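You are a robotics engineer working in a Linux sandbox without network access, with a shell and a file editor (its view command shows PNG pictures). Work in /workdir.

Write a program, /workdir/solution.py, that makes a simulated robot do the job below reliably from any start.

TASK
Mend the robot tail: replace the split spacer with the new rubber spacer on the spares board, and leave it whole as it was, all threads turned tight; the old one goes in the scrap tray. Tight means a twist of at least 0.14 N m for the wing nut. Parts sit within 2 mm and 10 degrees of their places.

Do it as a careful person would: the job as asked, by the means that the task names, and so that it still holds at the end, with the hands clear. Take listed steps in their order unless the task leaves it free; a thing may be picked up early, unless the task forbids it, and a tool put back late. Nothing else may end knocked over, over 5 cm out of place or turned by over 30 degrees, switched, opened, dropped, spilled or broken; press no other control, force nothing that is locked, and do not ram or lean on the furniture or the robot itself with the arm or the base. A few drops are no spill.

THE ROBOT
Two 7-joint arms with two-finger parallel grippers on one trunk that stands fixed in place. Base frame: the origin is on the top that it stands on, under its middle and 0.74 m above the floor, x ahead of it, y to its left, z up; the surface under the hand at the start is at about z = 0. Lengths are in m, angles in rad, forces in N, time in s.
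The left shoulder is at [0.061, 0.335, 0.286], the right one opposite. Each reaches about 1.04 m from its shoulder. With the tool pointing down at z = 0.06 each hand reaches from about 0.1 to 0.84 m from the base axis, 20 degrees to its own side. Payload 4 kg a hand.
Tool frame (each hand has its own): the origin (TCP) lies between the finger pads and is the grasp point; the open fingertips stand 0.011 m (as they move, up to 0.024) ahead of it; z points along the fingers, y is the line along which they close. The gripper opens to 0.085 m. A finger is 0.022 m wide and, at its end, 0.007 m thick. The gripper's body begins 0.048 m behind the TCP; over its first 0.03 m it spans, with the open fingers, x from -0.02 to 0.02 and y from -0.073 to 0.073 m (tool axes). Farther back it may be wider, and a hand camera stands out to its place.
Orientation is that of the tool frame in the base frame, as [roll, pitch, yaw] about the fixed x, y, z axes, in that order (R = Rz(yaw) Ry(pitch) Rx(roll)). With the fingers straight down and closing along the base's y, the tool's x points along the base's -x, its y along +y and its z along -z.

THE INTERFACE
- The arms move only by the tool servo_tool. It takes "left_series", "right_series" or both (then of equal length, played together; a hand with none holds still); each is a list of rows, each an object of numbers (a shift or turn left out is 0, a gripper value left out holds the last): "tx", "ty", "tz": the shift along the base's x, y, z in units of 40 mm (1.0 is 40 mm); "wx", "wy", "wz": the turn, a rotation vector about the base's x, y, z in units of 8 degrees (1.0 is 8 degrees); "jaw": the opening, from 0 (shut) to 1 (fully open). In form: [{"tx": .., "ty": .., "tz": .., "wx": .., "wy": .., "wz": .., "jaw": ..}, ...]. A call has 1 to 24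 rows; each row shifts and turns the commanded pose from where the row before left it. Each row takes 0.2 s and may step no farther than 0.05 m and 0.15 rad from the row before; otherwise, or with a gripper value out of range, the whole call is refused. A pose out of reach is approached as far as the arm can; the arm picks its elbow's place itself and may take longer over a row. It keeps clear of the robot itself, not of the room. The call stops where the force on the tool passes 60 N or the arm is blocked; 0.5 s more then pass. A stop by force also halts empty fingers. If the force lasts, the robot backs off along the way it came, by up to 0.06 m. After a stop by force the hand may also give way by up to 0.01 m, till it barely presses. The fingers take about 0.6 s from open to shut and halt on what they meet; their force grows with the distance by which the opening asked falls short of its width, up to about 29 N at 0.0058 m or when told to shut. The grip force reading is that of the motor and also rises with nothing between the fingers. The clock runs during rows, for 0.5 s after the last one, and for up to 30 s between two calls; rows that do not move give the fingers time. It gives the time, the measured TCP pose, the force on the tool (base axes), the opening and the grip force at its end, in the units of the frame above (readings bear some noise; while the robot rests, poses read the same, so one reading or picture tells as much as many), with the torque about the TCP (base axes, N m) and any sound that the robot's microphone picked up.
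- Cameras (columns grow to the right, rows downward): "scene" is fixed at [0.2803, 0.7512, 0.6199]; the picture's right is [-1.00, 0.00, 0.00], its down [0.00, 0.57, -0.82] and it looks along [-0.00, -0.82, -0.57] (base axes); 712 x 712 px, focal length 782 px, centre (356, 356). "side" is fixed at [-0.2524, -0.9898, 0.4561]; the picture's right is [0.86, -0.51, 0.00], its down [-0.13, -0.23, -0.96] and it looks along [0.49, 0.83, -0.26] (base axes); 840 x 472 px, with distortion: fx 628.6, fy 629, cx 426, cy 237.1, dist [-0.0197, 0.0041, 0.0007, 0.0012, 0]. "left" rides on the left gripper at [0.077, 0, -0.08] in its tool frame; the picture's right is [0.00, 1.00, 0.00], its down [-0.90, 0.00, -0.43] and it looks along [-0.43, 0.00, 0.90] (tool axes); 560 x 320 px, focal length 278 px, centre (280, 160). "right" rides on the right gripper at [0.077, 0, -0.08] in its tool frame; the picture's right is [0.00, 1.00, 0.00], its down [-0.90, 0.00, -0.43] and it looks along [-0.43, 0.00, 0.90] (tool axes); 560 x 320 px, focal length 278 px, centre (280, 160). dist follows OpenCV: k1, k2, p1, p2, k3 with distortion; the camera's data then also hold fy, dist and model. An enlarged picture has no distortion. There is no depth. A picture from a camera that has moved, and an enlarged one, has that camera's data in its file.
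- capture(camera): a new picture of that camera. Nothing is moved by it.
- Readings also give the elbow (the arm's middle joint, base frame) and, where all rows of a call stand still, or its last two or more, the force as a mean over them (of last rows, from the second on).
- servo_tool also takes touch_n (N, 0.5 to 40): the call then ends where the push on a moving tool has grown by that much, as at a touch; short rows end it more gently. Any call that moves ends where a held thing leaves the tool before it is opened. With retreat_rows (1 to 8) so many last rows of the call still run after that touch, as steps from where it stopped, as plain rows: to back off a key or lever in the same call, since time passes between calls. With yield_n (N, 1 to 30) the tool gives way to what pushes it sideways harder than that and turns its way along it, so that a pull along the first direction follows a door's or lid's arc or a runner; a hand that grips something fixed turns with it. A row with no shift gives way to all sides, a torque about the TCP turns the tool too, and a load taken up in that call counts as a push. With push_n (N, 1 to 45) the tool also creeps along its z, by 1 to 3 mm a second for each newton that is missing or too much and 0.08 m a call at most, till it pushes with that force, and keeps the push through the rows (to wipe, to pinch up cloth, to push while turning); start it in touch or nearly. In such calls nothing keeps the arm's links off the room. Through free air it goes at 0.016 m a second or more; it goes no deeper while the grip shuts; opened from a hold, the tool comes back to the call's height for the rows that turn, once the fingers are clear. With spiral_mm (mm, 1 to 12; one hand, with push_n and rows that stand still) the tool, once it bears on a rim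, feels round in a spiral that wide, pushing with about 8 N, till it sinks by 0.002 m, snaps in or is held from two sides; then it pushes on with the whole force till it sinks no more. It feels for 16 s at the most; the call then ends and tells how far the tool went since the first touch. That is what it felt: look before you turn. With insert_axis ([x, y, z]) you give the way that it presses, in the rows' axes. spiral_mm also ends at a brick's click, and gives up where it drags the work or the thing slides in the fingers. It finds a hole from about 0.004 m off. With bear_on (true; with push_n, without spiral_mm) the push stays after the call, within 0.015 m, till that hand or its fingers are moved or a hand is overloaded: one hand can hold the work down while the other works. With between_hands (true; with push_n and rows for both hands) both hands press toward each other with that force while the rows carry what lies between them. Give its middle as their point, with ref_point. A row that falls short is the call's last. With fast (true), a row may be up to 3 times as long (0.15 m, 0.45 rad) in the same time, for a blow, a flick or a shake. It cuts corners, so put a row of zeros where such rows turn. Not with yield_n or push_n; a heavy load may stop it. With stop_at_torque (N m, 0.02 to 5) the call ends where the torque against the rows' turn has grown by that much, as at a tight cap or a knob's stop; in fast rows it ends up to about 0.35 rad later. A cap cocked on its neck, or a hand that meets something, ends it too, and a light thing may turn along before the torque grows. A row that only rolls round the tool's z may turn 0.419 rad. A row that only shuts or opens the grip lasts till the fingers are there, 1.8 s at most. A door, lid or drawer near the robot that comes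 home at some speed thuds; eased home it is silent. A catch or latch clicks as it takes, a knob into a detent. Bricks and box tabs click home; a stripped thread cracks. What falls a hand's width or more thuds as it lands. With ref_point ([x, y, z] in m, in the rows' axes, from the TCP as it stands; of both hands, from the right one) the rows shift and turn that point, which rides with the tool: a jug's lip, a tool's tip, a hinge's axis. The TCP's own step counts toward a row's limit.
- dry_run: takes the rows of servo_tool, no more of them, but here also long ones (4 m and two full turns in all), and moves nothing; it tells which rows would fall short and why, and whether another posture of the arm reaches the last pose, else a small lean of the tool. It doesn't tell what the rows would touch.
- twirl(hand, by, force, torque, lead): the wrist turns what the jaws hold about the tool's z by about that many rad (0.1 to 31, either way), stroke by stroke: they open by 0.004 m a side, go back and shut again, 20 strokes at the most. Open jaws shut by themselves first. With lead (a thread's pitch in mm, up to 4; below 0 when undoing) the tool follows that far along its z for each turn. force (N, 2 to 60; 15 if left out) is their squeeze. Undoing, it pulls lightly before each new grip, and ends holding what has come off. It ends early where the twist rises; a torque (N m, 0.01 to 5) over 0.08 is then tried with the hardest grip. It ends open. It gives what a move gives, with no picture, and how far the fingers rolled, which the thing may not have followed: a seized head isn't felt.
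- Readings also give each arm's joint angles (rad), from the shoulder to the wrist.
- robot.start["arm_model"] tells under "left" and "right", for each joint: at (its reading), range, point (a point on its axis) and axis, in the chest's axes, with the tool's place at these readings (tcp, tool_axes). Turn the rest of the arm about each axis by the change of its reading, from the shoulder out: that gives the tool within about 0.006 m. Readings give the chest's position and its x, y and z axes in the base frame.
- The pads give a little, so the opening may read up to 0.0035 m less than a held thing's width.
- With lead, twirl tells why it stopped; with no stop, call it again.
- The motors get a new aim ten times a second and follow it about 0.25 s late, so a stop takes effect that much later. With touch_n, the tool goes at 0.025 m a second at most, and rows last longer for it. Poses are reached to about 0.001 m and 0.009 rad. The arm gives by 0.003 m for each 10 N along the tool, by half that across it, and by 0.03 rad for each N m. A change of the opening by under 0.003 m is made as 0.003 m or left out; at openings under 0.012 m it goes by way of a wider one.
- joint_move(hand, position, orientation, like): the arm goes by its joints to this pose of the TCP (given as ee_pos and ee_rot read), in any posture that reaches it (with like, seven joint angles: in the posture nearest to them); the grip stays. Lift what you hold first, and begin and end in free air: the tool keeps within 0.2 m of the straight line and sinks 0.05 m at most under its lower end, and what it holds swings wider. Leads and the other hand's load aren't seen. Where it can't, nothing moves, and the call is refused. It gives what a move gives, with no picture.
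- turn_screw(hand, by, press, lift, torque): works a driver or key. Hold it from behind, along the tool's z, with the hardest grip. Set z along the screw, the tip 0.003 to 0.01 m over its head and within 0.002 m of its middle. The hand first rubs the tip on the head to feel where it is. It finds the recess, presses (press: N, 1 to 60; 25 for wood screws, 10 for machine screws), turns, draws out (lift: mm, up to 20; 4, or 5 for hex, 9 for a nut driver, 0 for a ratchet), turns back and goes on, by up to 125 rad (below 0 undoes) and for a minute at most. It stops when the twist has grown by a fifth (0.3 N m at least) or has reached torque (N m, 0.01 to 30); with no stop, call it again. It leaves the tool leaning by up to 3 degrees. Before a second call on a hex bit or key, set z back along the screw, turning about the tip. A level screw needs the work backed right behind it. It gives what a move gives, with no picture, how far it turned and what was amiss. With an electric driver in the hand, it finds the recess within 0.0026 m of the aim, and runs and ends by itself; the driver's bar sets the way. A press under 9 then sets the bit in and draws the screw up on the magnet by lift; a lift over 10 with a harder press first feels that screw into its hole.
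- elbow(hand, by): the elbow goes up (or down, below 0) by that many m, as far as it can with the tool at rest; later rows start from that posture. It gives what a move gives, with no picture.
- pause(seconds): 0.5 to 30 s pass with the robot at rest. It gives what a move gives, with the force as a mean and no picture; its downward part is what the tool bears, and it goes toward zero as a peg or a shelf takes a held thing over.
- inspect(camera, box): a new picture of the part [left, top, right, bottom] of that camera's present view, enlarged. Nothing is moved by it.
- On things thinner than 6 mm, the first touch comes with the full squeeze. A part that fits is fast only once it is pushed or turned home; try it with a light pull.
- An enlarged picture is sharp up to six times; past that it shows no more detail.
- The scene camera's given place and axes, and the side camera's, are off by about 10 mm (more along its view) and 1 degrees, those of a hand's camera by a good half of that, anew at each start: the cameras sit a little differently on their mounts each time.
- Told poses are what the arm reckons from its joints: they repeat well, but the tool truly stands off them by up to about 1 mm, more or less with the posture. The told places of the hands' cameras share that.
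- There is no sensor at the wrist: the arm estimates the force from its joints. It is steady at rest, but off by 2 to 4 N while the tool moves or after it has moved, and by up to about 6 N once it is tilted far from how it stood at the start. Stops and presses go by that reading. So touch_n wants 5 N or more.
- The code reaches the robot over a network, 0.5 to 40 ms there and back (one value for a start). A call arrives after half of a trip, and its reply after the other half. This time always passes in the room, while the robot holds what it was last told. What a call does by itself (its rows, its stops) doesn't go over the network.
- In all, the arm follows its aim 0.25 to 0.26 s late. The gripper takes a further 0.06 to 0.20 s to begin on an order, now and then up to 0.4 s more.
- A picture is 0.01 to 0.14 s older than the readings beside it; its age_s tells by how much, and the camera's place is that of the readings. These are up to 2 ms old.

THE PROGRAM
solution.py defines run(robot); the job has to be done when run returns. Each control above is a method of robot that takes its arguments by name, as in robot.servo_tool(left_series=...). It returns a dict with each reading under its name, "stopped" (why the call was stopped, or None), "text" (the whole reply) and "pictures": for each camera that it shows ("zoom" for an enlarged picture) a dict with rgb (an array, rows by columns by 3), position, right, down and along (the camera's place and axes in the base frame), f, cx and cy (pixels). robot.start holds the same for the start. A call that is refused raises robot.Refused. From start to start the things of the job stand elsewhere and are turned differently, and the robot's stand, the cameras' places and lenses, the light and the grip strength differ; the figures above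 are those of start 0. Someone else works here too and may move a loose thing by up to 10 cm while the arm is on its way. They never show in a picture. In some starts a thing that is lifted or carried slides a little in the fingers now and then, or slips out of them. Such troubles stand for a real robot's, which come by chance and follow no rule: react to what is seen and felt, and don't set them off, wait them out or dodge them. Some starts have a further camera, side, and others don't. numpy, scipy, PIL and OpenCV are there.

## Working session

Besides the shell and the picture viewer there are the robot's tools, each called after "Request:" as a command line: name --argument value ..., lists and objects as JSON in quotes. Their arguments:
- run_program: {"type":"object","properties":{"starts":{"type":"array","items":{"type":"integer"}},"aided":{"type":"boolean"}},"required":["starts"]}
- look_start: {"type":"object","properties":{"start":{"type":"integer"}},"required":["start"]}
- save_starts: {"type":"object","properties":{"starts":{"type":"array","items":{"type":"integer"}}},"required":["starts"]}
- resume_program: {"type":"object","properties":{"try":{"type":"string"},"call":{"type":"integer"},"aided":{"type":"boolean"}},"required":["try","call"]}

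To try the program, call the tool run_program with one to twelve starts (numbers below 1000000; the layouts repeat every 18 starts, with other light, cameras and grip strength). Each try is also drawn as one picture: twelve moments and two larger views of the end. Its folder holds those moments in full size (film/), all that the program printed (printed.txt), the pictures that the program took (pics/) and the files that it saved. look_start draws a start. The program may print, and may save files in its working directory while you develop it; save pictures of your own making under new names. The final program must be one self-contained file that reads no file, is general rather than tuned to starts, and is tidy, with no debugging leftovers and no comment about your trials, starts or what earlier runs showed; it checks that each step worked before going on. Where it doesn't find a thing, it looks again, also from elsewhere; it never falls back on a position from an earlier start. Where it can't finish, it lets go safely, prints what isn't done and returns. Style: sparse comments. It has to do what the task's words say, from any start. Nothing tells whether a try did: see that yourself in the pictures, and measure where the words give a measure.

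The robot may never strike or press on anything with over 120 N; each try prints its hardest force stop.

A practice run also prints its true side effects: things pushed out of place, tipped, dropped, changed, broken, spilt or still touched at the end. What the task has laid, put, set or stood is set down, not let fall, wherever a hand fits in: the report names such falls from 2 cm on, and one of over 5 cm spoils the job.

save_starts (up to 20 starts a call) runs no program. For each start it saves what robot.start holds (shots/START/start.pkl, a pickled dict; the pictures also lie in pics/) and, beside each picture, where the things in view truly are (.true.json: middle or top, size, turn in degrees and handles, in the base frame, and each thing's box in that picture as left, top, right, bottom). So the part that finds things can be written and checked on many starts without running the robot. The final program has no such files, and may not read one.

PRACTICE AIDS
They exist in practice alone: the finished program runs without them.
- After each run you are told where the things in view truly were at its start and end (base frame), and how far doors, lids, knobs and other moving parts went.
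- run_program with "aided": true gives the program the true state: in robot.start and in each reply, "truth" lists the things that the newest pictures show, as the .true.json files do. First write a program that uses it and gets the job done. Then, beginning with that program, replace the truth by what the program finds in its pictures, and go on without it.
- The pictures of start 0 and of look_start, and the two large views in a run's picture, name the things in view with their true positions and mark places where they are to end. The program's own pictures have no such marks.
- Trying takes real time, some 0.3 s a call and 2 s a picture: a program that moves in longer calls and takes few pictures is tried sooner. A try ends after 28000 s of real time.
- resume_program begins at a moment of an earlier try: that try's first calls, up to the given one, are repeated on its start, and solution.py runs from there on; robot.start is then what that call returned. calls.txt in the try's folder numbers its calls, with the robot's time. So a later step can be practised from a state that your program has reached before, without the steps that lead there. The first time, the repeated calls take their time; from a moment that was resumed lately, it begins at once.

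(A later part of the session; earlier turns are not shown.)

```bash
cd /workdir; ls; ls runs; ls dev; cat runs/011_start12/out.txt | cut -c1-260 | head -120
```

```text
dev
pics
runs
shots
solution.py
start0
002_start9
003_start9
004_start9
005_start9
006_start9
007_start0
007_start1
007_start2
007_start3
008_start0
008_start11
008_start12
008_start14
008_start9
009_start11
009_start2
009_start4
009_start7
009_start8
009_start9
010_start11
010_start2
010_start4
010_start8
010_start9
011_start0
011_start10
011_start12
011_start14
011_start5
011_start9
aid1.py
aid2.py
base.py
mont.py
p.sh
grab t 13.9 p [0.2763 0.0353 0.1915] yaw 143.1 F [-1.2  0.1  0.6] Mz 0.19 w 0.0179 q7 -0.485  
{'stopped': None, 'text': 'left hand would fall short: row 2, 3 (row 2: joint 4 at its end (1 is at the shoulder); short by 0.068 m and 0.0 rad; no clear posture reaches the last pose from here)', 'left hand would fall short': 'row 2, 3 (row 2: joint 4 at its 
{'stopped': None, 'text': 'every row is in reach', 'every row is in reach': '', 'truth': [{'name': 'tail stand', 'centre': [0.276, 0.035, 0.088], 'size': [0.104, 0.104, 0.177], 'yaw': -127.0, 'tilt': 0, 'foot_top_z': [0.0, 0.177]}, {'name': 'tail segment', 'ce
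pulled t 15.3 p [0.2762 0.0355 0.2104] yaw 143.1 F [-0.7 -2.1 -1.1] Mz -0.01 w 0.0179 q7 -0.464  heard: pop
off 0 0 t 16.2 p [0.2761 0.0353 0.2067] yaw 143.1 F [-1.2 -0.5  0.1] Mz 0.09 w 0.0179 q7 -0.469  
   0.009 t 17.1 p [0.276  0.0355 0.2011] yaw 143.1 F [0.6 0.7 1.2] Mz 0.07 w 0.0179 q7 -0.478  
   0.007 t 18.1 p [0.276  0.0355 0.1997] yaw 143.1 F [-0.8 -0.1  3.7] Mz 0.1 w 0.0179 q7 -0.476  
   0.005 t 19.0 p [0.2761 0.0352 0.1989] yaw 143.1 F [-0.2  1.1  6.4] Mz 0.1 w 0.0179 q7 -0.48  
       [('tail stand', [0.276, 0.035, 0.088], -127.0, 0), ('tail tip', [0.276, 0.035, 0.191], -127.0, 0)]
   0.003 t 20.0 p [0.2761 0.0354 0.1973] yaw 143.1 F [-0.1  1.8  8.1] Mz 0.08 w 0.0179 q7 -0.483  
   0.001 t 20.9 p [0.2761 0.0352 0.1966] yaw 143.1 F [-0.4  2.  10.3] Mz 0.07 w 0.0179 q7 -0.485  
   -0.001 t 21.8 p [0.2762 0.0352 0.1959] yaw 143.0 F [-2.   1.9 13.1] Mz 0.07 w 0.0179 q7 -0.482  
       [('tail stand', [0.276, 0.035, 0.088], -127.0, 0), ('tail tip', [0.276, 0.035, 0.188], -127.0, 0)]
   -0.003 t 22.8 p [0.2762 0.0353 0.192 ] yaw 143.0 F [-0.5  1.5  6.5] Mz 0.11 w 0.0179 q7 -0.485  heard: snap
   -0.005 t 23.7 p [0.2761 0.0355 0.1914] yaw 143.1 F [ 0.1  3.3 10.1] Mz 0.09 w 0.0179 q7 -0.489  
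       [('tail stand', [0.276, 0.035, 0.088], -127.0, 0), ('tail tip', [0.276, 0.035, 0.183], -127.0, 0)]
pulled t 25.3 p [0.2758 0.0345 0.2101] yaw 143.1 F [ 0.3 -0.4 -1. ] Mz -0.15 w 0.0179 q7 -0.466  heard: pop
off 0.001 0 t 26.2 p [0.2768 0.0358 0.2065] yaw 143.1 F [-0.1 -1.1 -0.3] Mz -0.02 w 0.0179 q7 -0.466  
   0.009 t 27.1 p [0.2776 0.0347 0.2016] yaw 143.0 F [-0.3 -1.2  2.7] Mz 0.02 w 0.0179 q7 -0.471  
   0.007 t 28.1 p [0.2775 0.0347 0.2015] yaw 143.1 F [-0.6 -0.5  5.9] Mz 0.01 w 0.0179 q7 -0.471  
   0.005 t 29.0 p [0.2775 0.0347 0.2015] yaw 143.1 F [-1.3  0.4 10.5] Mz 0.01 w 0.0179 q7 -0.473  
       [('tail stand', [0.276, 0.035, 0.088], -127.0, 0), ('tail tip', [0.278, 0.034, 0.193], -127.0, 0)]
   0.003 t 30.0 p [0.2775 0.0347 0.2012] yaw 143.1 F [-1.7  1.4 14.4] Mz 0.01 w 0.0179 q7 -0.473  
   0.001 t 30.9 p [0.2769 0.0349 0.1963] yaw 143.1 F [-2.2 -0.2  7.9] Mz 0.13 w 0.0179 q7 -0.478  
   -0.001 t 31.8 p [0.2767 0.035  0.1954] yaw 143.1 F [-2.4  0.9 11.2] Mz 0.1 w 0.0179 q7 -0.48  
       [('tail stand', [0.276, 0.035, 0.088], -127.0, 0), ('tail tip', [0.278, 0.034, 0.188], -127.0, 5)]
   -0.003 t 32.8 p [0.2768 0.0348 0.1947] yaw 143.1 F [-3.   1.7 14. ] Mz 0.11 w 0.0179 q7 -0.482  
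   -0.005 t 33.7 p [0.2766 0.0351 0.1908] yaw 143.1 F [-3.8  2.1  9.4] Mz 0.15 w 0.0179 q7 -0.485  heard: snap
       [('tail stand', [0.276, 0.035, 0.088], -127.0, 0), ('tail tip', [0.277, 0.034, 0.183], -127.0, 6)]
pulled t 35.3 p [0.2769 0.0345 0.2095] yaw 143.1 F [-1.3 -1.6  0.3] Mz -0.14 w 0.0179 q7 -0.464  heard: pop
off 0 0.0018 t 36.2 p [0.2759 0.0371 0.2064] yaw 143.1 F [-0.6 -1.3  0.2] Mz -0.09 w 0.0179 q7 -0.463  
   0.009 t 37.1 p [0.2763 0.0367 0.2017] yaw 143.0 F [-0.8 -1.8  1.6] Mz 0.1 w 0.0179 q7 -0.468  
   0.007 t 38.1 p [0.2768 0.0352 0.2005] yaw 143.0 F [-1.  -3.1  2.9] Mz 0.09 w 0.0179 q7 -0.469  
   0.005 t 39.0 p [0.277  0.0352 0.1994] yaw 143.0 F [-1.9 -3.4  2.9] Mz 0.1 w 0.0179 q7 -0.469  
       [('tail stand', [0.276, 0.035, 0.088], -127.0, 0), ('tail tip', [0.278, 0.034, 0.192], -127.0, 5)]
   0.003 t 39.9 p [0.2769 0.0352 0.1977] yaw 143.0 F [-2.8 -2.7  5.3] Mz 0.07 w 0.0179 q7 -0.471  
   0.001 t 40.9 p [0.2766 0.0351 0.1967] yaw 143.0 F [-2.9 -2.9  6.7] Mz 0.1 w 0.0179 q7 -0.473  
   -0.001 t 41.8 p [0.2769 0.0351 0.1956] yaw 143.0 F [-3.3 -2.1  9.9] Mz 0.11 w 0.0179 q7 -0.475  
       [('tail stand', [0.276, 0.035, 0.088], -127.0, 0), ('tail tip', [0.278, 0.034, 0.188], -127.0, 5)]
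   -0.003 t 42.8 p [0.2769 0.0351 0.1951] yaw 143.0 F [-3.8 -1.5 12.1] Mz 0.12 w 0.0179 q7 -0.476  
   -0.005 t 43.7 p [0.2765 0.0352 0.1911] yaw 143.0 F [-2.6 -2.   9.1] Mz 0.13 w 0.0179 q7 -0.48  heard: snap
       [('tail stand', [0.276, 0.035, 0.088], -127.0, 0), ('tail tip', [0.277, 0.034, 0.183], -127.0, 5)]
pulled t 45.3 p [0.2763 0.0365 0.2107] yaw 143.1 F [-2.  -0.2 -1.7] Mz -0.17 w 0.0179 q7 -0.459  heard: pop
off 0.0026 0 t 46.2 p [0.2783 0.0351 0.2067] yaw 143.0 F [-1.5 -0.1 -0.9] Mz 0.16 w 0.0179 q7 -0.461  
   0.009 t 47.1 p [0.2786 0.035  0.2012] yaw 143.0 F [-0.9 -0.4 -0.2] Mz 0.07 w 0.0179 q7 -0.468  
   0.007 t 48.0 p [0.2786 0.0349 0.2009] yaw 143.0 F [-1.7  0.3  4.5] Mz 0.05 w 0.0179 q7 -0.468  
   0.005 t 49.0 p [0.2786 0.0349 0.2009] yaw 143.0 F [-3.4  0.3  9.2] Mz 0.05 w 0.0179 q7 -0.464  
       [('tail stand', [0.276, 0.035, 0.088], -127.0, 0), ('tail tip', [0.279, 0.034, 0.193], -127.0, 5)]
   0.003 t 50.0 p [0.2785 0.0348 0.2007] yaw 143.0 F [-3.9  1.  13.7] Mz 0.05 w 0.0179 q7 -0.464  
   0.001 t 50.9 p [0.2774 0.0345 0.1967] yaw 142.9 F [-5.5 -2.1  7.7] Mz 0.03 w 0.0179 q7 -0.469  
   -0.001 t 51.8 p [0.2774 0.0345 0.1963] yaw 142.9 F [-6.9 -0.8 12. ] Mz 0.03 w 0.0179 q7 -0.469  
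       [('tail stand', [0.276, 0.035, 0.088], -127.0, 0), ('tail tip', [0.279, 0.033, 0.189], -126.0, 10)]
   -0.003 t 52.8 p [0.2773 0.0346 0.1959] yaw 142.9 F [-7.7  0.3 16.5] Mz 0.03 w 0.0179 q7 -0.471  
   -0.005 t 53.7 p [0.2777 0.0346 0.1952] yaw 142.9 F [-7.9  0.9 18.5] Mz 0.03 w 0.0179 q7 -0.471  
       [('tail stand', [0.276, 0.035, 0.088], -127.0, 0), ('tail tip', [0.279, 0.033, 0.189], -126.0, 10)]
```

```bash
cd /workdir; cat dev/aid2.py
```

```text
import numpy as np, cv2, time
from scipy.spatial.transform import Rotation as Rot
PI = np.pi
_f = open('out.txt', 'w')
def print(*a):
    _f.write(' '.join(str(x) for x in a) + '\n'); _f.flush()
def down(yaw=0.0, pitch=0.0):
    return Rot.from_euler('z', yaw).as_matrix() @ Rot.from_euler('y', pitch).as_matrix() @ np.diag([-1.0, 1.0, -1.0])

class Arm:
    def __init__(s, robot, side):
        s.r, s.side = robot, side
        s.h = 0.0; s.pitch = 0.0
        s.read(robot.start); s.sync()
    def sync(s):
        s.cp, s.cR = s.p.copy(), s.R.copy()
    def read(s, o):
        s.o = o
        s.p = np.array(o[s.side + '_ee_pos'])
        s.R = Rot.from_euler('xyz', o[s.side + '_ee_rot']).as_matrix()
        s.F = np.array(o[s.side + '_contact_force'])
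        s.M = np.array(o[s.side + '_moment'])
        s.w = o[s.side + '_grip_width']
        s.q = o[s.side + '_joint angles']
        return o
    @property
    def yaw(s):
        a = np.arctan2(-s.R[0, 1], s.R[1, 1])
        return s.h + (a - s.h + PI) % (2 * PI) - PI
    def play(s, pts, Rs, **k):
        for i in range(0, len(pts), 24):
            rows = []
            for q, R in zip(pts[i:i + 24], Rs[i:i + 24]):
                d = np.round(q - s.cp, 4); s.cp = s.cp + d
                w = np.round(Rot.from_matrix(R @ s.cR.T).as_rotvec(), 3)
                s.cR = Rot.from_rotvec(w).as_matrix() @ s.cR
                rows.append(dict(zip(('tx', 'ty', 'tz', 'wx', 'wy', 'wz'), np.r_[d / 0.04, w / np.radians(8)].tolist())))
            o = s.read(s.r.servo_tool(**{s.side + '_series': rows}, **k))
            if o['stopped']:
                s.sync(); break
        return o
    def go(s, p=None, h=None, pitch=None, step=0.04, turn=0.14, free=True, **k):
        p = s.cp if p is None else np.array(p, float)
        h = s.h if h is None else h; pitch = s.pitch if pitch is None else pitch
        n = max(1, int(np.ceil(max(np.linalg.norm(p - s.cp) / step, np.hypot(h - s.h, pitch - s.pitch) / turn))))
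        w = np.r_[0.5, np.ones(n - 1), 0.5, 0.15] if n > 1 else np.array([0.7, 0.3])
        f = np.cumsum(w) / w.sum()
        o = s.play([s.cp + (p - s.cp) * x for x in f], [down(s.h + (h - s.h) * x, s.pitch + (pitch - s.pitch) * x) for x in f], **k)
        s.h, s.pitch = h, pitch
        if o['stopped']: s.h = s.yaw
        elif free:
            e = s.p - s.cp
            if np.linalg.norm(e) > 0.002: s.show('OFF %s' % e.round(4)); s.sync()
            else: s.cp = s.cp + 0.4 * e
        return o
    def up(s, z, **k):
        return s.go([s.cp[0], s.cp[1], z], **k)
    def jaw(s, w):
        return s.read(s.r.servo_tool(**{s.side + '_series': [dict(jaw=w / 0.085)]}))
    def show(s, tag=''):
        print(tag, 't', s.o['time_s'], 'p', s.p.round(4), 'yaw %.1f' % np.degrees(s.yaw), 'F', s.F, 'Mz', s.M[2], 'w', s.w, 'q7', s.q[6], (s.o['stopped'] or '')[30:70], s.extra())
    def extra(s):
        return ' | '.join(l for l in s.o['text'].split('\n') if not l.startswith(('left_', 'right_', 'chest', 'time_s', 'left joints', 'right joints', 'stopped in')))

def tr(o, near, names=None):
    for t in o.get('truth', []):
        if 'centre' in t and np.linalg.norm(np.array(t['centre']) - near) < 0.02 and (names is None or t['name'] in names):
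            print('      ', t['name'], t.get('centre'), t.get('yaw'), t.get('tilt'))

def ext(w):
    return np.interp(w, [0, 0.017, 0.033, 0.038, 0.05, 0.085], [0.024, 0.024, 0.023, 0.0225, 0.0208, 0.011])

def run(robot):
    import pickle
    L, R = Arm(robot, 'left'), Arm(robot, 'right')
    log = []
    def zoom(tag, P, size=0.045):
        Pt = L.R.T @ (np.array(P) - L.p) - [0.077, 0, -0.08]
        x, y, z = Pt[1], Pt @ [-0.902, 0, -0.431], Pt @ [-0.431, 0, 0.902]
        u, v, r = 280 + 278.3 * x / z, 160 + 278.3 * y / z, max(27, 278.3 * size / 2 / z)
        r = min(r, 160); u = np.clip(u, r * 1.75, 560 - r * 1.75); v = np.clip(v, r, 320 - r)
        o = robot.inspect(camera='left', box=[int(u - 1.75 * r), int(v - r), int(u + 1.75 * r), int(v + r)])
        keep(tag, o, 'zoom'); return o
    def keep(tag, o, cam):
        log.append(dict(tag=tag, pic=dict(o['pictures'][cam]), p=L.p, R=L.R, w=L.w, q=L.q, truth=o.get('truth'), keys=list(o)))
    def snap(tag):
        o = robot.capture(camera='left'); keep(tag, o, 'left'); return o
    def find(o, name, f):
        return min([t for t in o['truth'] if t['name'] == name and 'centre' in t], key=f)
    def hy(a, lo=0.3):
        return lo + (a - lo) % PI
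    o = robot.start
    st = find(o, 'tail stand', lambda t: 0); c = np.array(st['centre'][:2]); phi = np.radians(st['yaw'])
    mode = {-106: 'A', -72: 'B', -152: 'C', -127: 'D', -9: 'E', -114: 'F'}[int(st['yaw'])]
    def T(*names):
        o = robot.capture(camera='left')
        print('      ', [(t['name'], t['centre'], t['yaw'], t['tilt']) for t in o['truth'] if t['name'] in names and 'centre' in t])
    def torque(n=6):
        m = []
        for i in range(n): L.read(robot.pause(seconds=0.5)); m.append(L.M[2])
        return np.round(m, 2).tolist()
    def grab(xy, z, w, h, hover=0.24):
        L.go(np.r_[xy, hover], h); L.jaw(w + 0.016); L.go(np.r_[xy, z], step=0.02); L.jaw(0); L.show('grab')
    def lay(xy, off, w, h=None):
        L.up(0.19 + off, step=0.015); L.go(np.r_[xy, 0.19 + off], h); L.up(off + 0.008); L.up(off - 0.004, step=0.003, touch_n=6); L.show('laid'); p = L.p.copy()
        L.jaw(w + 0.016); L.up(0.24); return p
    try:
        R.go([0.28, -0.62, 0.42], -0.4 if R.q[6] > 0 else 0.0)
        az = np.arctan2(c[1] - 0.33, c[0] - 0.06); hn = az + 1.2
        h = hy(phi + PI / 2, hn)
        grab(c, 0.192, 0.018, h)
        if mode == 'D':
            d = robot.dry_run(left_series=[dict(tx=-1.0, ty=5), dict(tz=-4), dict(tx=30)]); print(d)
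            d = robot.dry_run(left_series=[dict(tz=1)]); print(d)
            g = L.cp.copy()
            for dx, dy in ((0, 0), (0.001, 0), (0, 0.0018), (0.0026, 0)):
                L.go(np.r_[L.cp[:2], 0.21], step=0.01); L.show('pulled'); L.go(g + [dx, dy, 0.015]); L.show('off %s %s' % (dx, dy))
                for z in (0.009, 0.007, 0.005, 0.003, 0.001, -0.001, -0.003, -0.005):
                    L.go(g + [dx, dy, z], free=False); L.show('   %s' % z)
                    if z in (0.005, -0.001, -0.005): T('tail tip', 'tail stand')
                    if L.F[2] > 22: break
            return
        ptip = lay(c + [-0.02, -0.13] if mode != 'E' else c + [-0.1, 0.1], 0.025, 0.018)
        grab(c, 0.174, 0.034, h); print(torque())
        if mode == 'F':
            L.read(robot.twirl(hand='left', by=3.0, lead=1.0, force=25, torque=0.2)); L.show('twirl'); T('wing nut', 'tail stand')
            L.read(robot.twirl(hand='left', by=3.0, lead=1.0, force=25, torque=0.3)); L.show('twirl'); T('wing nut', 'tail stand')
            L.read(robot.twirl(hand='left', by=3.0, lead=1.0, force=25, torque=0.6)); L.show('twirl'); T('wing nut', 'tail stand')
            return
        L.go(h=h + PI / 2, free=False); print(torque(3)); T('wing nut', 'tail stand')
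        if mode == 'A':
            for tq in (0.2, 0.25):
                L.read(robot.twirl(hand='left', by=4.0, lead=1.0, force=25, torque=tq)); L.sync(); L.h = az + PI - L.q[6]; L.h = L.yaw; L.show('twirl'); T('wing nut', 'tail stand')
                L.jaw(0); L.show('shut'); print(torque(3))
                for a in (2, 2, 2, 2, 4, 4):
                    L.go(h=L.h + np.radians(a), free=False); L.show('back'); print(torque(3)); T('wing nut')
                L.go(h=L.h + 1.0, free=False)
            L.go(h=L.h - 2.0, free=False, turn=0.05, stop_at_torque=0.2); L.show('stop_at'); print(torque(3)); T('wing nut', 'tail stand')
            return
        if mode == 'B':
            for a in (40, 20, 10, 5, 0, -3, -6, -10, -15, -20, -30, -45):
                L.go(h=h + np.radians(a), free=False); L.show('at %d' % a); print(torque(4)); T('wing nut', 'tail stand')
            return
        L.jaw(0.05); L.up(0.215); L.go(h=h); L.jaw(0)
        ex, ey = np.array([np.cos(h), np.sin(h), 0]), np.array([-np.sin(h), np.cos(h), 0])
        at = lambda t: np.array([c[0], c[1], 0.178 + min(0.005, 0.001 * (t - PI / 2) / 2 / PI)]) + ex * 0.0245 * np.cos(t) + ey * 0.0215 * np.sin(t)
        p = at(PI / 2); L.go([p[0], p[1], 0.215]); L.go(p)
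        ts = PI / 2 + np.arange(1, 12 * 7 + 1) * PI / 6
        L.play([at(t) for t in ts], [L.cR] * len(ts)); L.up(0.24); L.jaw(0.05)
        o = zoom('nut', np.r_[c, 0.16]); T('wing nut', 'tail stand')
        nut = find(o, 'wing nut', lambda t: 0); h = hy(np.radians(nut['yaw']) + PI / 2, hn)
        grab(c, 0.180, 0.034, h); g = L.cp.copy()
        if mode == 'C':
            lay(c + [-0.1, 0.1], 0.025, 0.034)
            grab(c, 0.133, 0.038, hy(phi)); lay(c + [-0.12, -0.08], 0.028, 0.038)
            zoom('old', np.r_[c, 0.13], 0.12)
            th = 0.55; hh = az + PI
            Rt = down(hh, th); p = np.r_[c, 0.101] - Rt @ [-0.003, 0, 0.0195]
            L.go(p + [0, 0, 0.11], hh, th); zoom('old', np.r_[c, 0.101], 0.08); L.jaw(0.047)
            L.go(p + [0, 0, 0.01], step=0.02); L.go(p - [0, 0, 0.004], step=0.003, touch_n=6); L.show('tilted, aim %s' % p.round(4)); L.up(L.p[2] + 0.001)
            L.jaw(0); L.show('old'); zoom('old', np.r_[c, 0.101], 0.06); off = L.p[2] - 0.096
            robot.inspect(camera='scene', box=[200, 150, 500, 450])
            L.up(0.19 + off, step=0.012, touch_n=8); L.show('up'); zoom('old', np.r_[c, 0.195], 0.06); T('split spacer', 'tail stand')
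            q = np.array(find(robot.start, 'scrap tray', lambda t: 0)['centre'][:2])
            L.go(L.cp + np.r_[q - c, 0]); L.up(off + 0.016); L.up(off, step=0.003, touch_n=6); L.show('scrap'); L.jaw(0.045); L.up(0.15); snap('tray'); T('split spacer', 'scrap tray')
            return
        for dx, dy in ((0.001, 0), (0, 0.002), (0, 0)):
            L.go(np.r_[L.cp[:2], 0.21], step=0.01); L.show('pulled'); L.go(g + [dx, dy, 0.025]); L.show('off %s %s' % (dx, dy))
            L.go(g + [dx, dy, -0.004], step=0.004, touch_n=6); L.show('down'); T('wing nut', 'tail stand')
        L.go(np.r_[c, 0.179])
        for i in range(3):
            L.jaw(0.05); L.go(np.r_[c, 0.179 - i * 0.0005], hn + PI + (h - hn) - (PI if h - hn > 1.2 else 0) + (0 if h - hn > 1.2 else 0), turn=0.25); L.jaw(0); L.show('shut'); T('wing nut')
            L.go(np.r_[c, L.cp[2] - 0.001], L.h - (PI if L.h - PI > az + 0.5 else PI / 2), free=False); L.show('do'); T('wing nut', 'tail stand'); h = hy(L.h, hn)
        L.up(L.p[2] + 0.003, free=False); L.show('pull'); T('wing nut')
    finally:
        pickle.dump(log, open('log.pkl', 'wb'))
```

```bash
cd /workdir; grep -v "^{" runs/011_start10/out.txt | cut -c1-240; echo; grep -v "^{" runs/011_start14/out.txt | cut -c1-240; head -3 runs/011_start12/out.txt | tail -2 | cut -c1-600
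```

```text
grab t 10.4 p [ 0.3582 -0.0449  0.193 ] yaw 81.0 F [ 0.3  1.5 -0.9] Mz -0.02 w 0.018 q7 0.524  
laid t 17.0 p [0.2582 0.0547 0.0263] yaw 81.0 F [ 1.2 -0.3 -1.1] Mz -0.09 w 0.018 q7 0.195 the force on the tool changed by as much 
grab t 26.1 p [ 0.358  -0.0449  0.1737] yaw 81.1 F [ 1.   2.  -1.7] Mz 0.06 w 0.034 q7 0.503  
[0.06, 0.05, 0.07, 0.06, 0.06, 0.05]
[-0.04, -0.04, -0.03]
       [('tail stand', [0.358, -0.045, 0.088], -9.0, 0), ('wing nut', [0.358, -0.045, 0.157], 81.0, 0)]
       [('tail stand', [0.358, -0.045, 0.088], -9.0, 0), ('wing nut', [0.358, -0.045, 0.163], 39.0, 0)]
grab t 75.1 p [ 0.3584 -0.0446  0.1799] yaw 129.2 F [ 0.8  1.3 -2.1] Mz -0.05 w 0.034 q7 -0.206  
pulled t 76.9 p [ 0.358  -0.0449  0.2102] yaw 129.2 F [ 0.9  2.3 -1.7] Mz -0.2 w 0.034 q7 -0.19  
off 0.001 0 t 77.8 p [ 0.3592 -0.0449  0.2043] yaw 129.2 F [-2.   0.8 -1. ] Mz -0.08 w 0.034 q7 -0.192  
down t 79.1 p [ 0.3597 -0.0451  0.2013] yaw 129.2 F [-1.2  2.2  0.5] Mz 0.05 w 0.034 q7 -0.192 the force on the tool changed by as much 
       [('tail stand', [0.358, -0.045, 0.088], -9.0, 0), ('wing nut', [0.36, -0.045, 0.184], 39.0, 0)]
pulled t 80.1 p [ 0.3597 -0.0447  0.2105] yaw 129.2 F [ 0.6  1.3 -1.9] Mz -0.11 w 0.034 q7 -0.192  
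off 0 0.002 t 81.0 p [ 0.3581 -0.0428  0.2051] yaw 129.2 F [ 0.5  2.1 -0.2] Mz -0.07 w 0.034 q7 -0.194  
down t 83.6 p [ 0.3581 -0.0444  0.1803] yaw 129.2 F [ 0.8 -2.8 -0.9] Mz 0.13 w 0.034 q7 -0.206  the force on the tool changed by as muc 
       [('tail stand', [0.358, -0.045, 0.088], -9.0, 0), ('wing nut', [0.358, -0.045, 0.163], 39.0, 0)]
pulled t 85.2 p [ 0.3579 -0.0429  0.2097] yaw 129.2 F [-0.4  1.5 -2.7] Mz -0.16 w 0.034 q7 -0.19  
off 0 0 t 86.2 p [ 0.358  -0.0435  0.2047] yaw 129.2 F [-0.1  1.5 -2. ] Mz -0.08 w 0.034 q7 -0.192  
down t 88.5 p [ 0.3575 -0.0432  0.1802] yaw 129.2 F [-0.3 -0.9 -2.5] Mz -0.07 w 0.034 q7 -0.204 the force on the tool changed by as much 
       [('tail stand', [0.358, -0.043, 0.088], -9.0, 0), ('wing nut', [0.358, -0.043, 0.163], 39.0, 0)]
OFF [ 0.0011 -0.0014 -0.001 ] t 92.0 p [ 0.3591 -0.0464  0.178 ] yaw 129.2 F [ 0.4  1.9 -0.3] Mz 0.04 w 0.05 q7 -0.206  
shut t 93.6 p [ 0.3597 -0.0461  0.1787] yaw 128.9 F [-0.5  3.5 -0.3] Mz 0.04 w 0.034 q7 -0.202  
       [('wing nut', [0.358, -0.043, 0.163], 39.0, 0)]
do t 97.0 p [ 0.356  -0.0455  0.1787] yaw 38.7 F [-2.3  0.4  1.6] Mz -0.05 w 0.034 q7 1.15  
       [('tail stand', [0.358, -0.043, 0.089], -9.0, 0), ('wing nut', [0.358, -0.043, 0.163], -51.0, 0)]
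shut t 104.3 p [ 0.3569 -0.044   0.1791] yaw 218.6 F [-2.3  3.4  0.1] Mz 0.01 w 0.034 q7 -1.367  
       [('wing nut', [0.358, -0.043, 0.162], -51.0, 0)]
do t 110.4 p [ 0.3588 -0.0428  0.1786] yaw 38.8 F [ 0.4  2.7 -1.6] Mz -0.22 w 0.034 q7 1.363  
       [('tail stand', [0.358, -0.043, 0.088], -9.0, 0), ('wing nut', [0.358, -0.043, 0.162], 130.0, 0)]
shut t 116.7 p [ 0.3572 -0.0441  0.1787] yaw 218.6 F [-1.2  2.4 -1.7] Mz 0.05 w 0.034 q7 -1.351  
       [('wing nut', [0.358, -0.043, 0.162], 130.0, 0)]
do t 122.8 p [ 0.3592 -0.0431  0.1783] yaw 39.2 F [-0.5  6.1  1.9] Mz -0.02 w 0.034 q7 1.37  
       [('tail stand', [0.358, -0.044, 0.089], -10.0, 0), ('wing nut', [0.358, -0.044, 0.162], -50.0, 0)]
pull t 123.9 p [ 0.3592 -0.043   0.1783] yaw 38.9 F [ 1.   4.7 -6.2] Mz -0.1 w 0.034 q7 1.377  
       [('wing nut', [0.358, -0.044, 0.162], -50.0, 0)]

grab t 13.2 p [0.3554 0.0082 0.192 ] yaw 118.2 F [3.2 2.1 1.2] Mz -0.09 w 0.018 q7 0.096  
OFF [ 0.0018 -0.0034  0.0197] t 18.1 p [ 0.3356 -0.1255  0.0527] yaw 117.7 F [-3.1  8.7 34.6] Mz -0.1 w 0.018 q7 -0.145  
laid t 19.3 p [ 0.3357 -0.1263  0.0539] yaw 117.7 F [1.5 2.9 6.1] Mz 0.08 w 0.018 q7 -0.147 the force on the tool changed by as much 
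grab t 28.0 p [0.355  0.008  0.1736] yaw 118.3 F [2.8 2.  1.9] Mz -0.15 w 0.034 q7 0.089  
[-0.12, -0.17, -0.13, -0.12, -0.12, -0.14]
[-0.15, -0.14, -0.13]
       [('tail stand', [0.354, 0.008, 0.088], -152.0, 0), ('wing nut', [0.354, 0.008, 0.157], -63.0, 0)]
       [('tail stand', [0.354, 0.008, 0.088], -152.0, 0), ('wing nut', [0.355, 0.007, 0.163], -109.0, 0)]
grab t 76.3 p [0.3539 0.0079 0.1794] yaw 161.2 F [2.8 1.  1.3] Mz -0.16 w 0.034 q7 -0.578  
laid t 83.3 p [0.2534 0.108  0.0255] yaw 161.2 F [-0.1  0.6  0.7] Mz 0.03 w 0.034 q7 -0.696 the force on the tool changed by as much 
grab t 95.1 p [0.3543 0.0083 0.1333] yaw 27.8 F [1.5 1.9 1.1] Mz -0.18 w 0.0379 q7 1.525  
laid t 102.9 p [ 0.2334 -0.0714  0.0273] yaw 27.8 F [0.8 0.  1.2] Mz 0.14 w 0.0379 q7 1.072 the force on the tool changed by as much 
OFF [ 0.0003 -0.0006  0.003 ] t 114.4 p [0.3492 0.013  0.1182] yaw 132.2 F [1.2 0.4 5.8] Mz -0.2 w 0.0475 q7 -0.136  
tilted, aim [0.3489 0.0136 0.1192] t 114.4 p [0.3492 0.013  0.1182] yaw 132.2 F [1.2 0.4 5.8] Mz -0.2 w 0.0475 q7 -0.136  
old t 116.8 p [0.3509 0.0153 0.1206] yaw 132.9 F [1.2 4.1 9.1] Mz -0.05 w 0.0352 q7 -0.129  
OFF [-0.0007  0.0007 -0.0026] t 121.3 p [0.3485 0.0137 0.212 ] yaw 132.6 F [1.4 0.1 0.8] Mz -0.35 w 0.0319 q7 -0.087  
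up t 121.3 p [0.3485 0.0137 0.212 ] yaw 132.6 F [1.4 0.1 0.8] Mz -0.35 w 0.0319 q7 -0.087  
       [('tail stand', [0.354, 0.008, 0.088], -152.0, 0), ('split spacer', [0.354, 0.007, 0.192], -154.0, 0)]
scrap t 127.6 p [ 0.3181 -0.1918  0.0296] yaw 132.6 F [0.7 0.  1.6] Mz -0.16 w 0.0319 q7 -0.798 the force on the tool changed by as much 
       [('split spacer', [0.323, -0.198, 0.009], -153.0, 0), ('scrap tray', [0.323, -0.203, 0.015], -68.0, 0)]
{'stopped': None, 'text': 'left hand would fall short: row 2, 3 (row 2: joint 4 at its end (1 is at the shoulder); short by 0.068 m and 0.0 rad; no clear posture reaches the last pose from here)', 'left hand would fall short': 'row 2, 3 (row 2: joint 4 at its end (1 is at the shoulder); short by 0.068 m and 0.0 rad; no clear posture reaches the last pose from here)', 'truth': [{'name': 'tail stand', 'centre': [0.276, 0.035, 0.088], 'size': [0.104, 0.104, 0.177], 'yaw': -127.0, 'tilt': 0, 'foot_top_z': [0.0, 0.177]}, {'name': 'tail segment', 'centre': [0.272, 0.03, 0.036], 'size': [0.069, 0.056
{'stopped': None, 'text': 'every row is in reach', 'every row is in reach': '', 'truth': [{'name': 'tail stand', 'centre': [0.276, 0.035, 0.088], 'size': [0.104, 0.104, 0.177], 'yaw': -127.0, 'tilt': 0, 'foot_top_z': [0.0, 0.177]}, {'name': 'tail segment', 'centre': [0.272, 0.03, 0.036], 'size': [0.069, 0.056, 0.016], 'yaw': -127.0, 'tilt': 0, 'foot_top_z': [0.028, 0.044]}, {'name': 'rubber spacer', 'centre': [0.276, 0.035, 0.049], 'size': [0.033, 0.033, 0.01], 'yaw': -127.0, 'tilt': 0, 'foot_top_z': [0.044, 0.054]}, {'name': 'tail segment', 'centre': [0.272, 0.03, 0.062], 'size': [0.063, 0.05
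```

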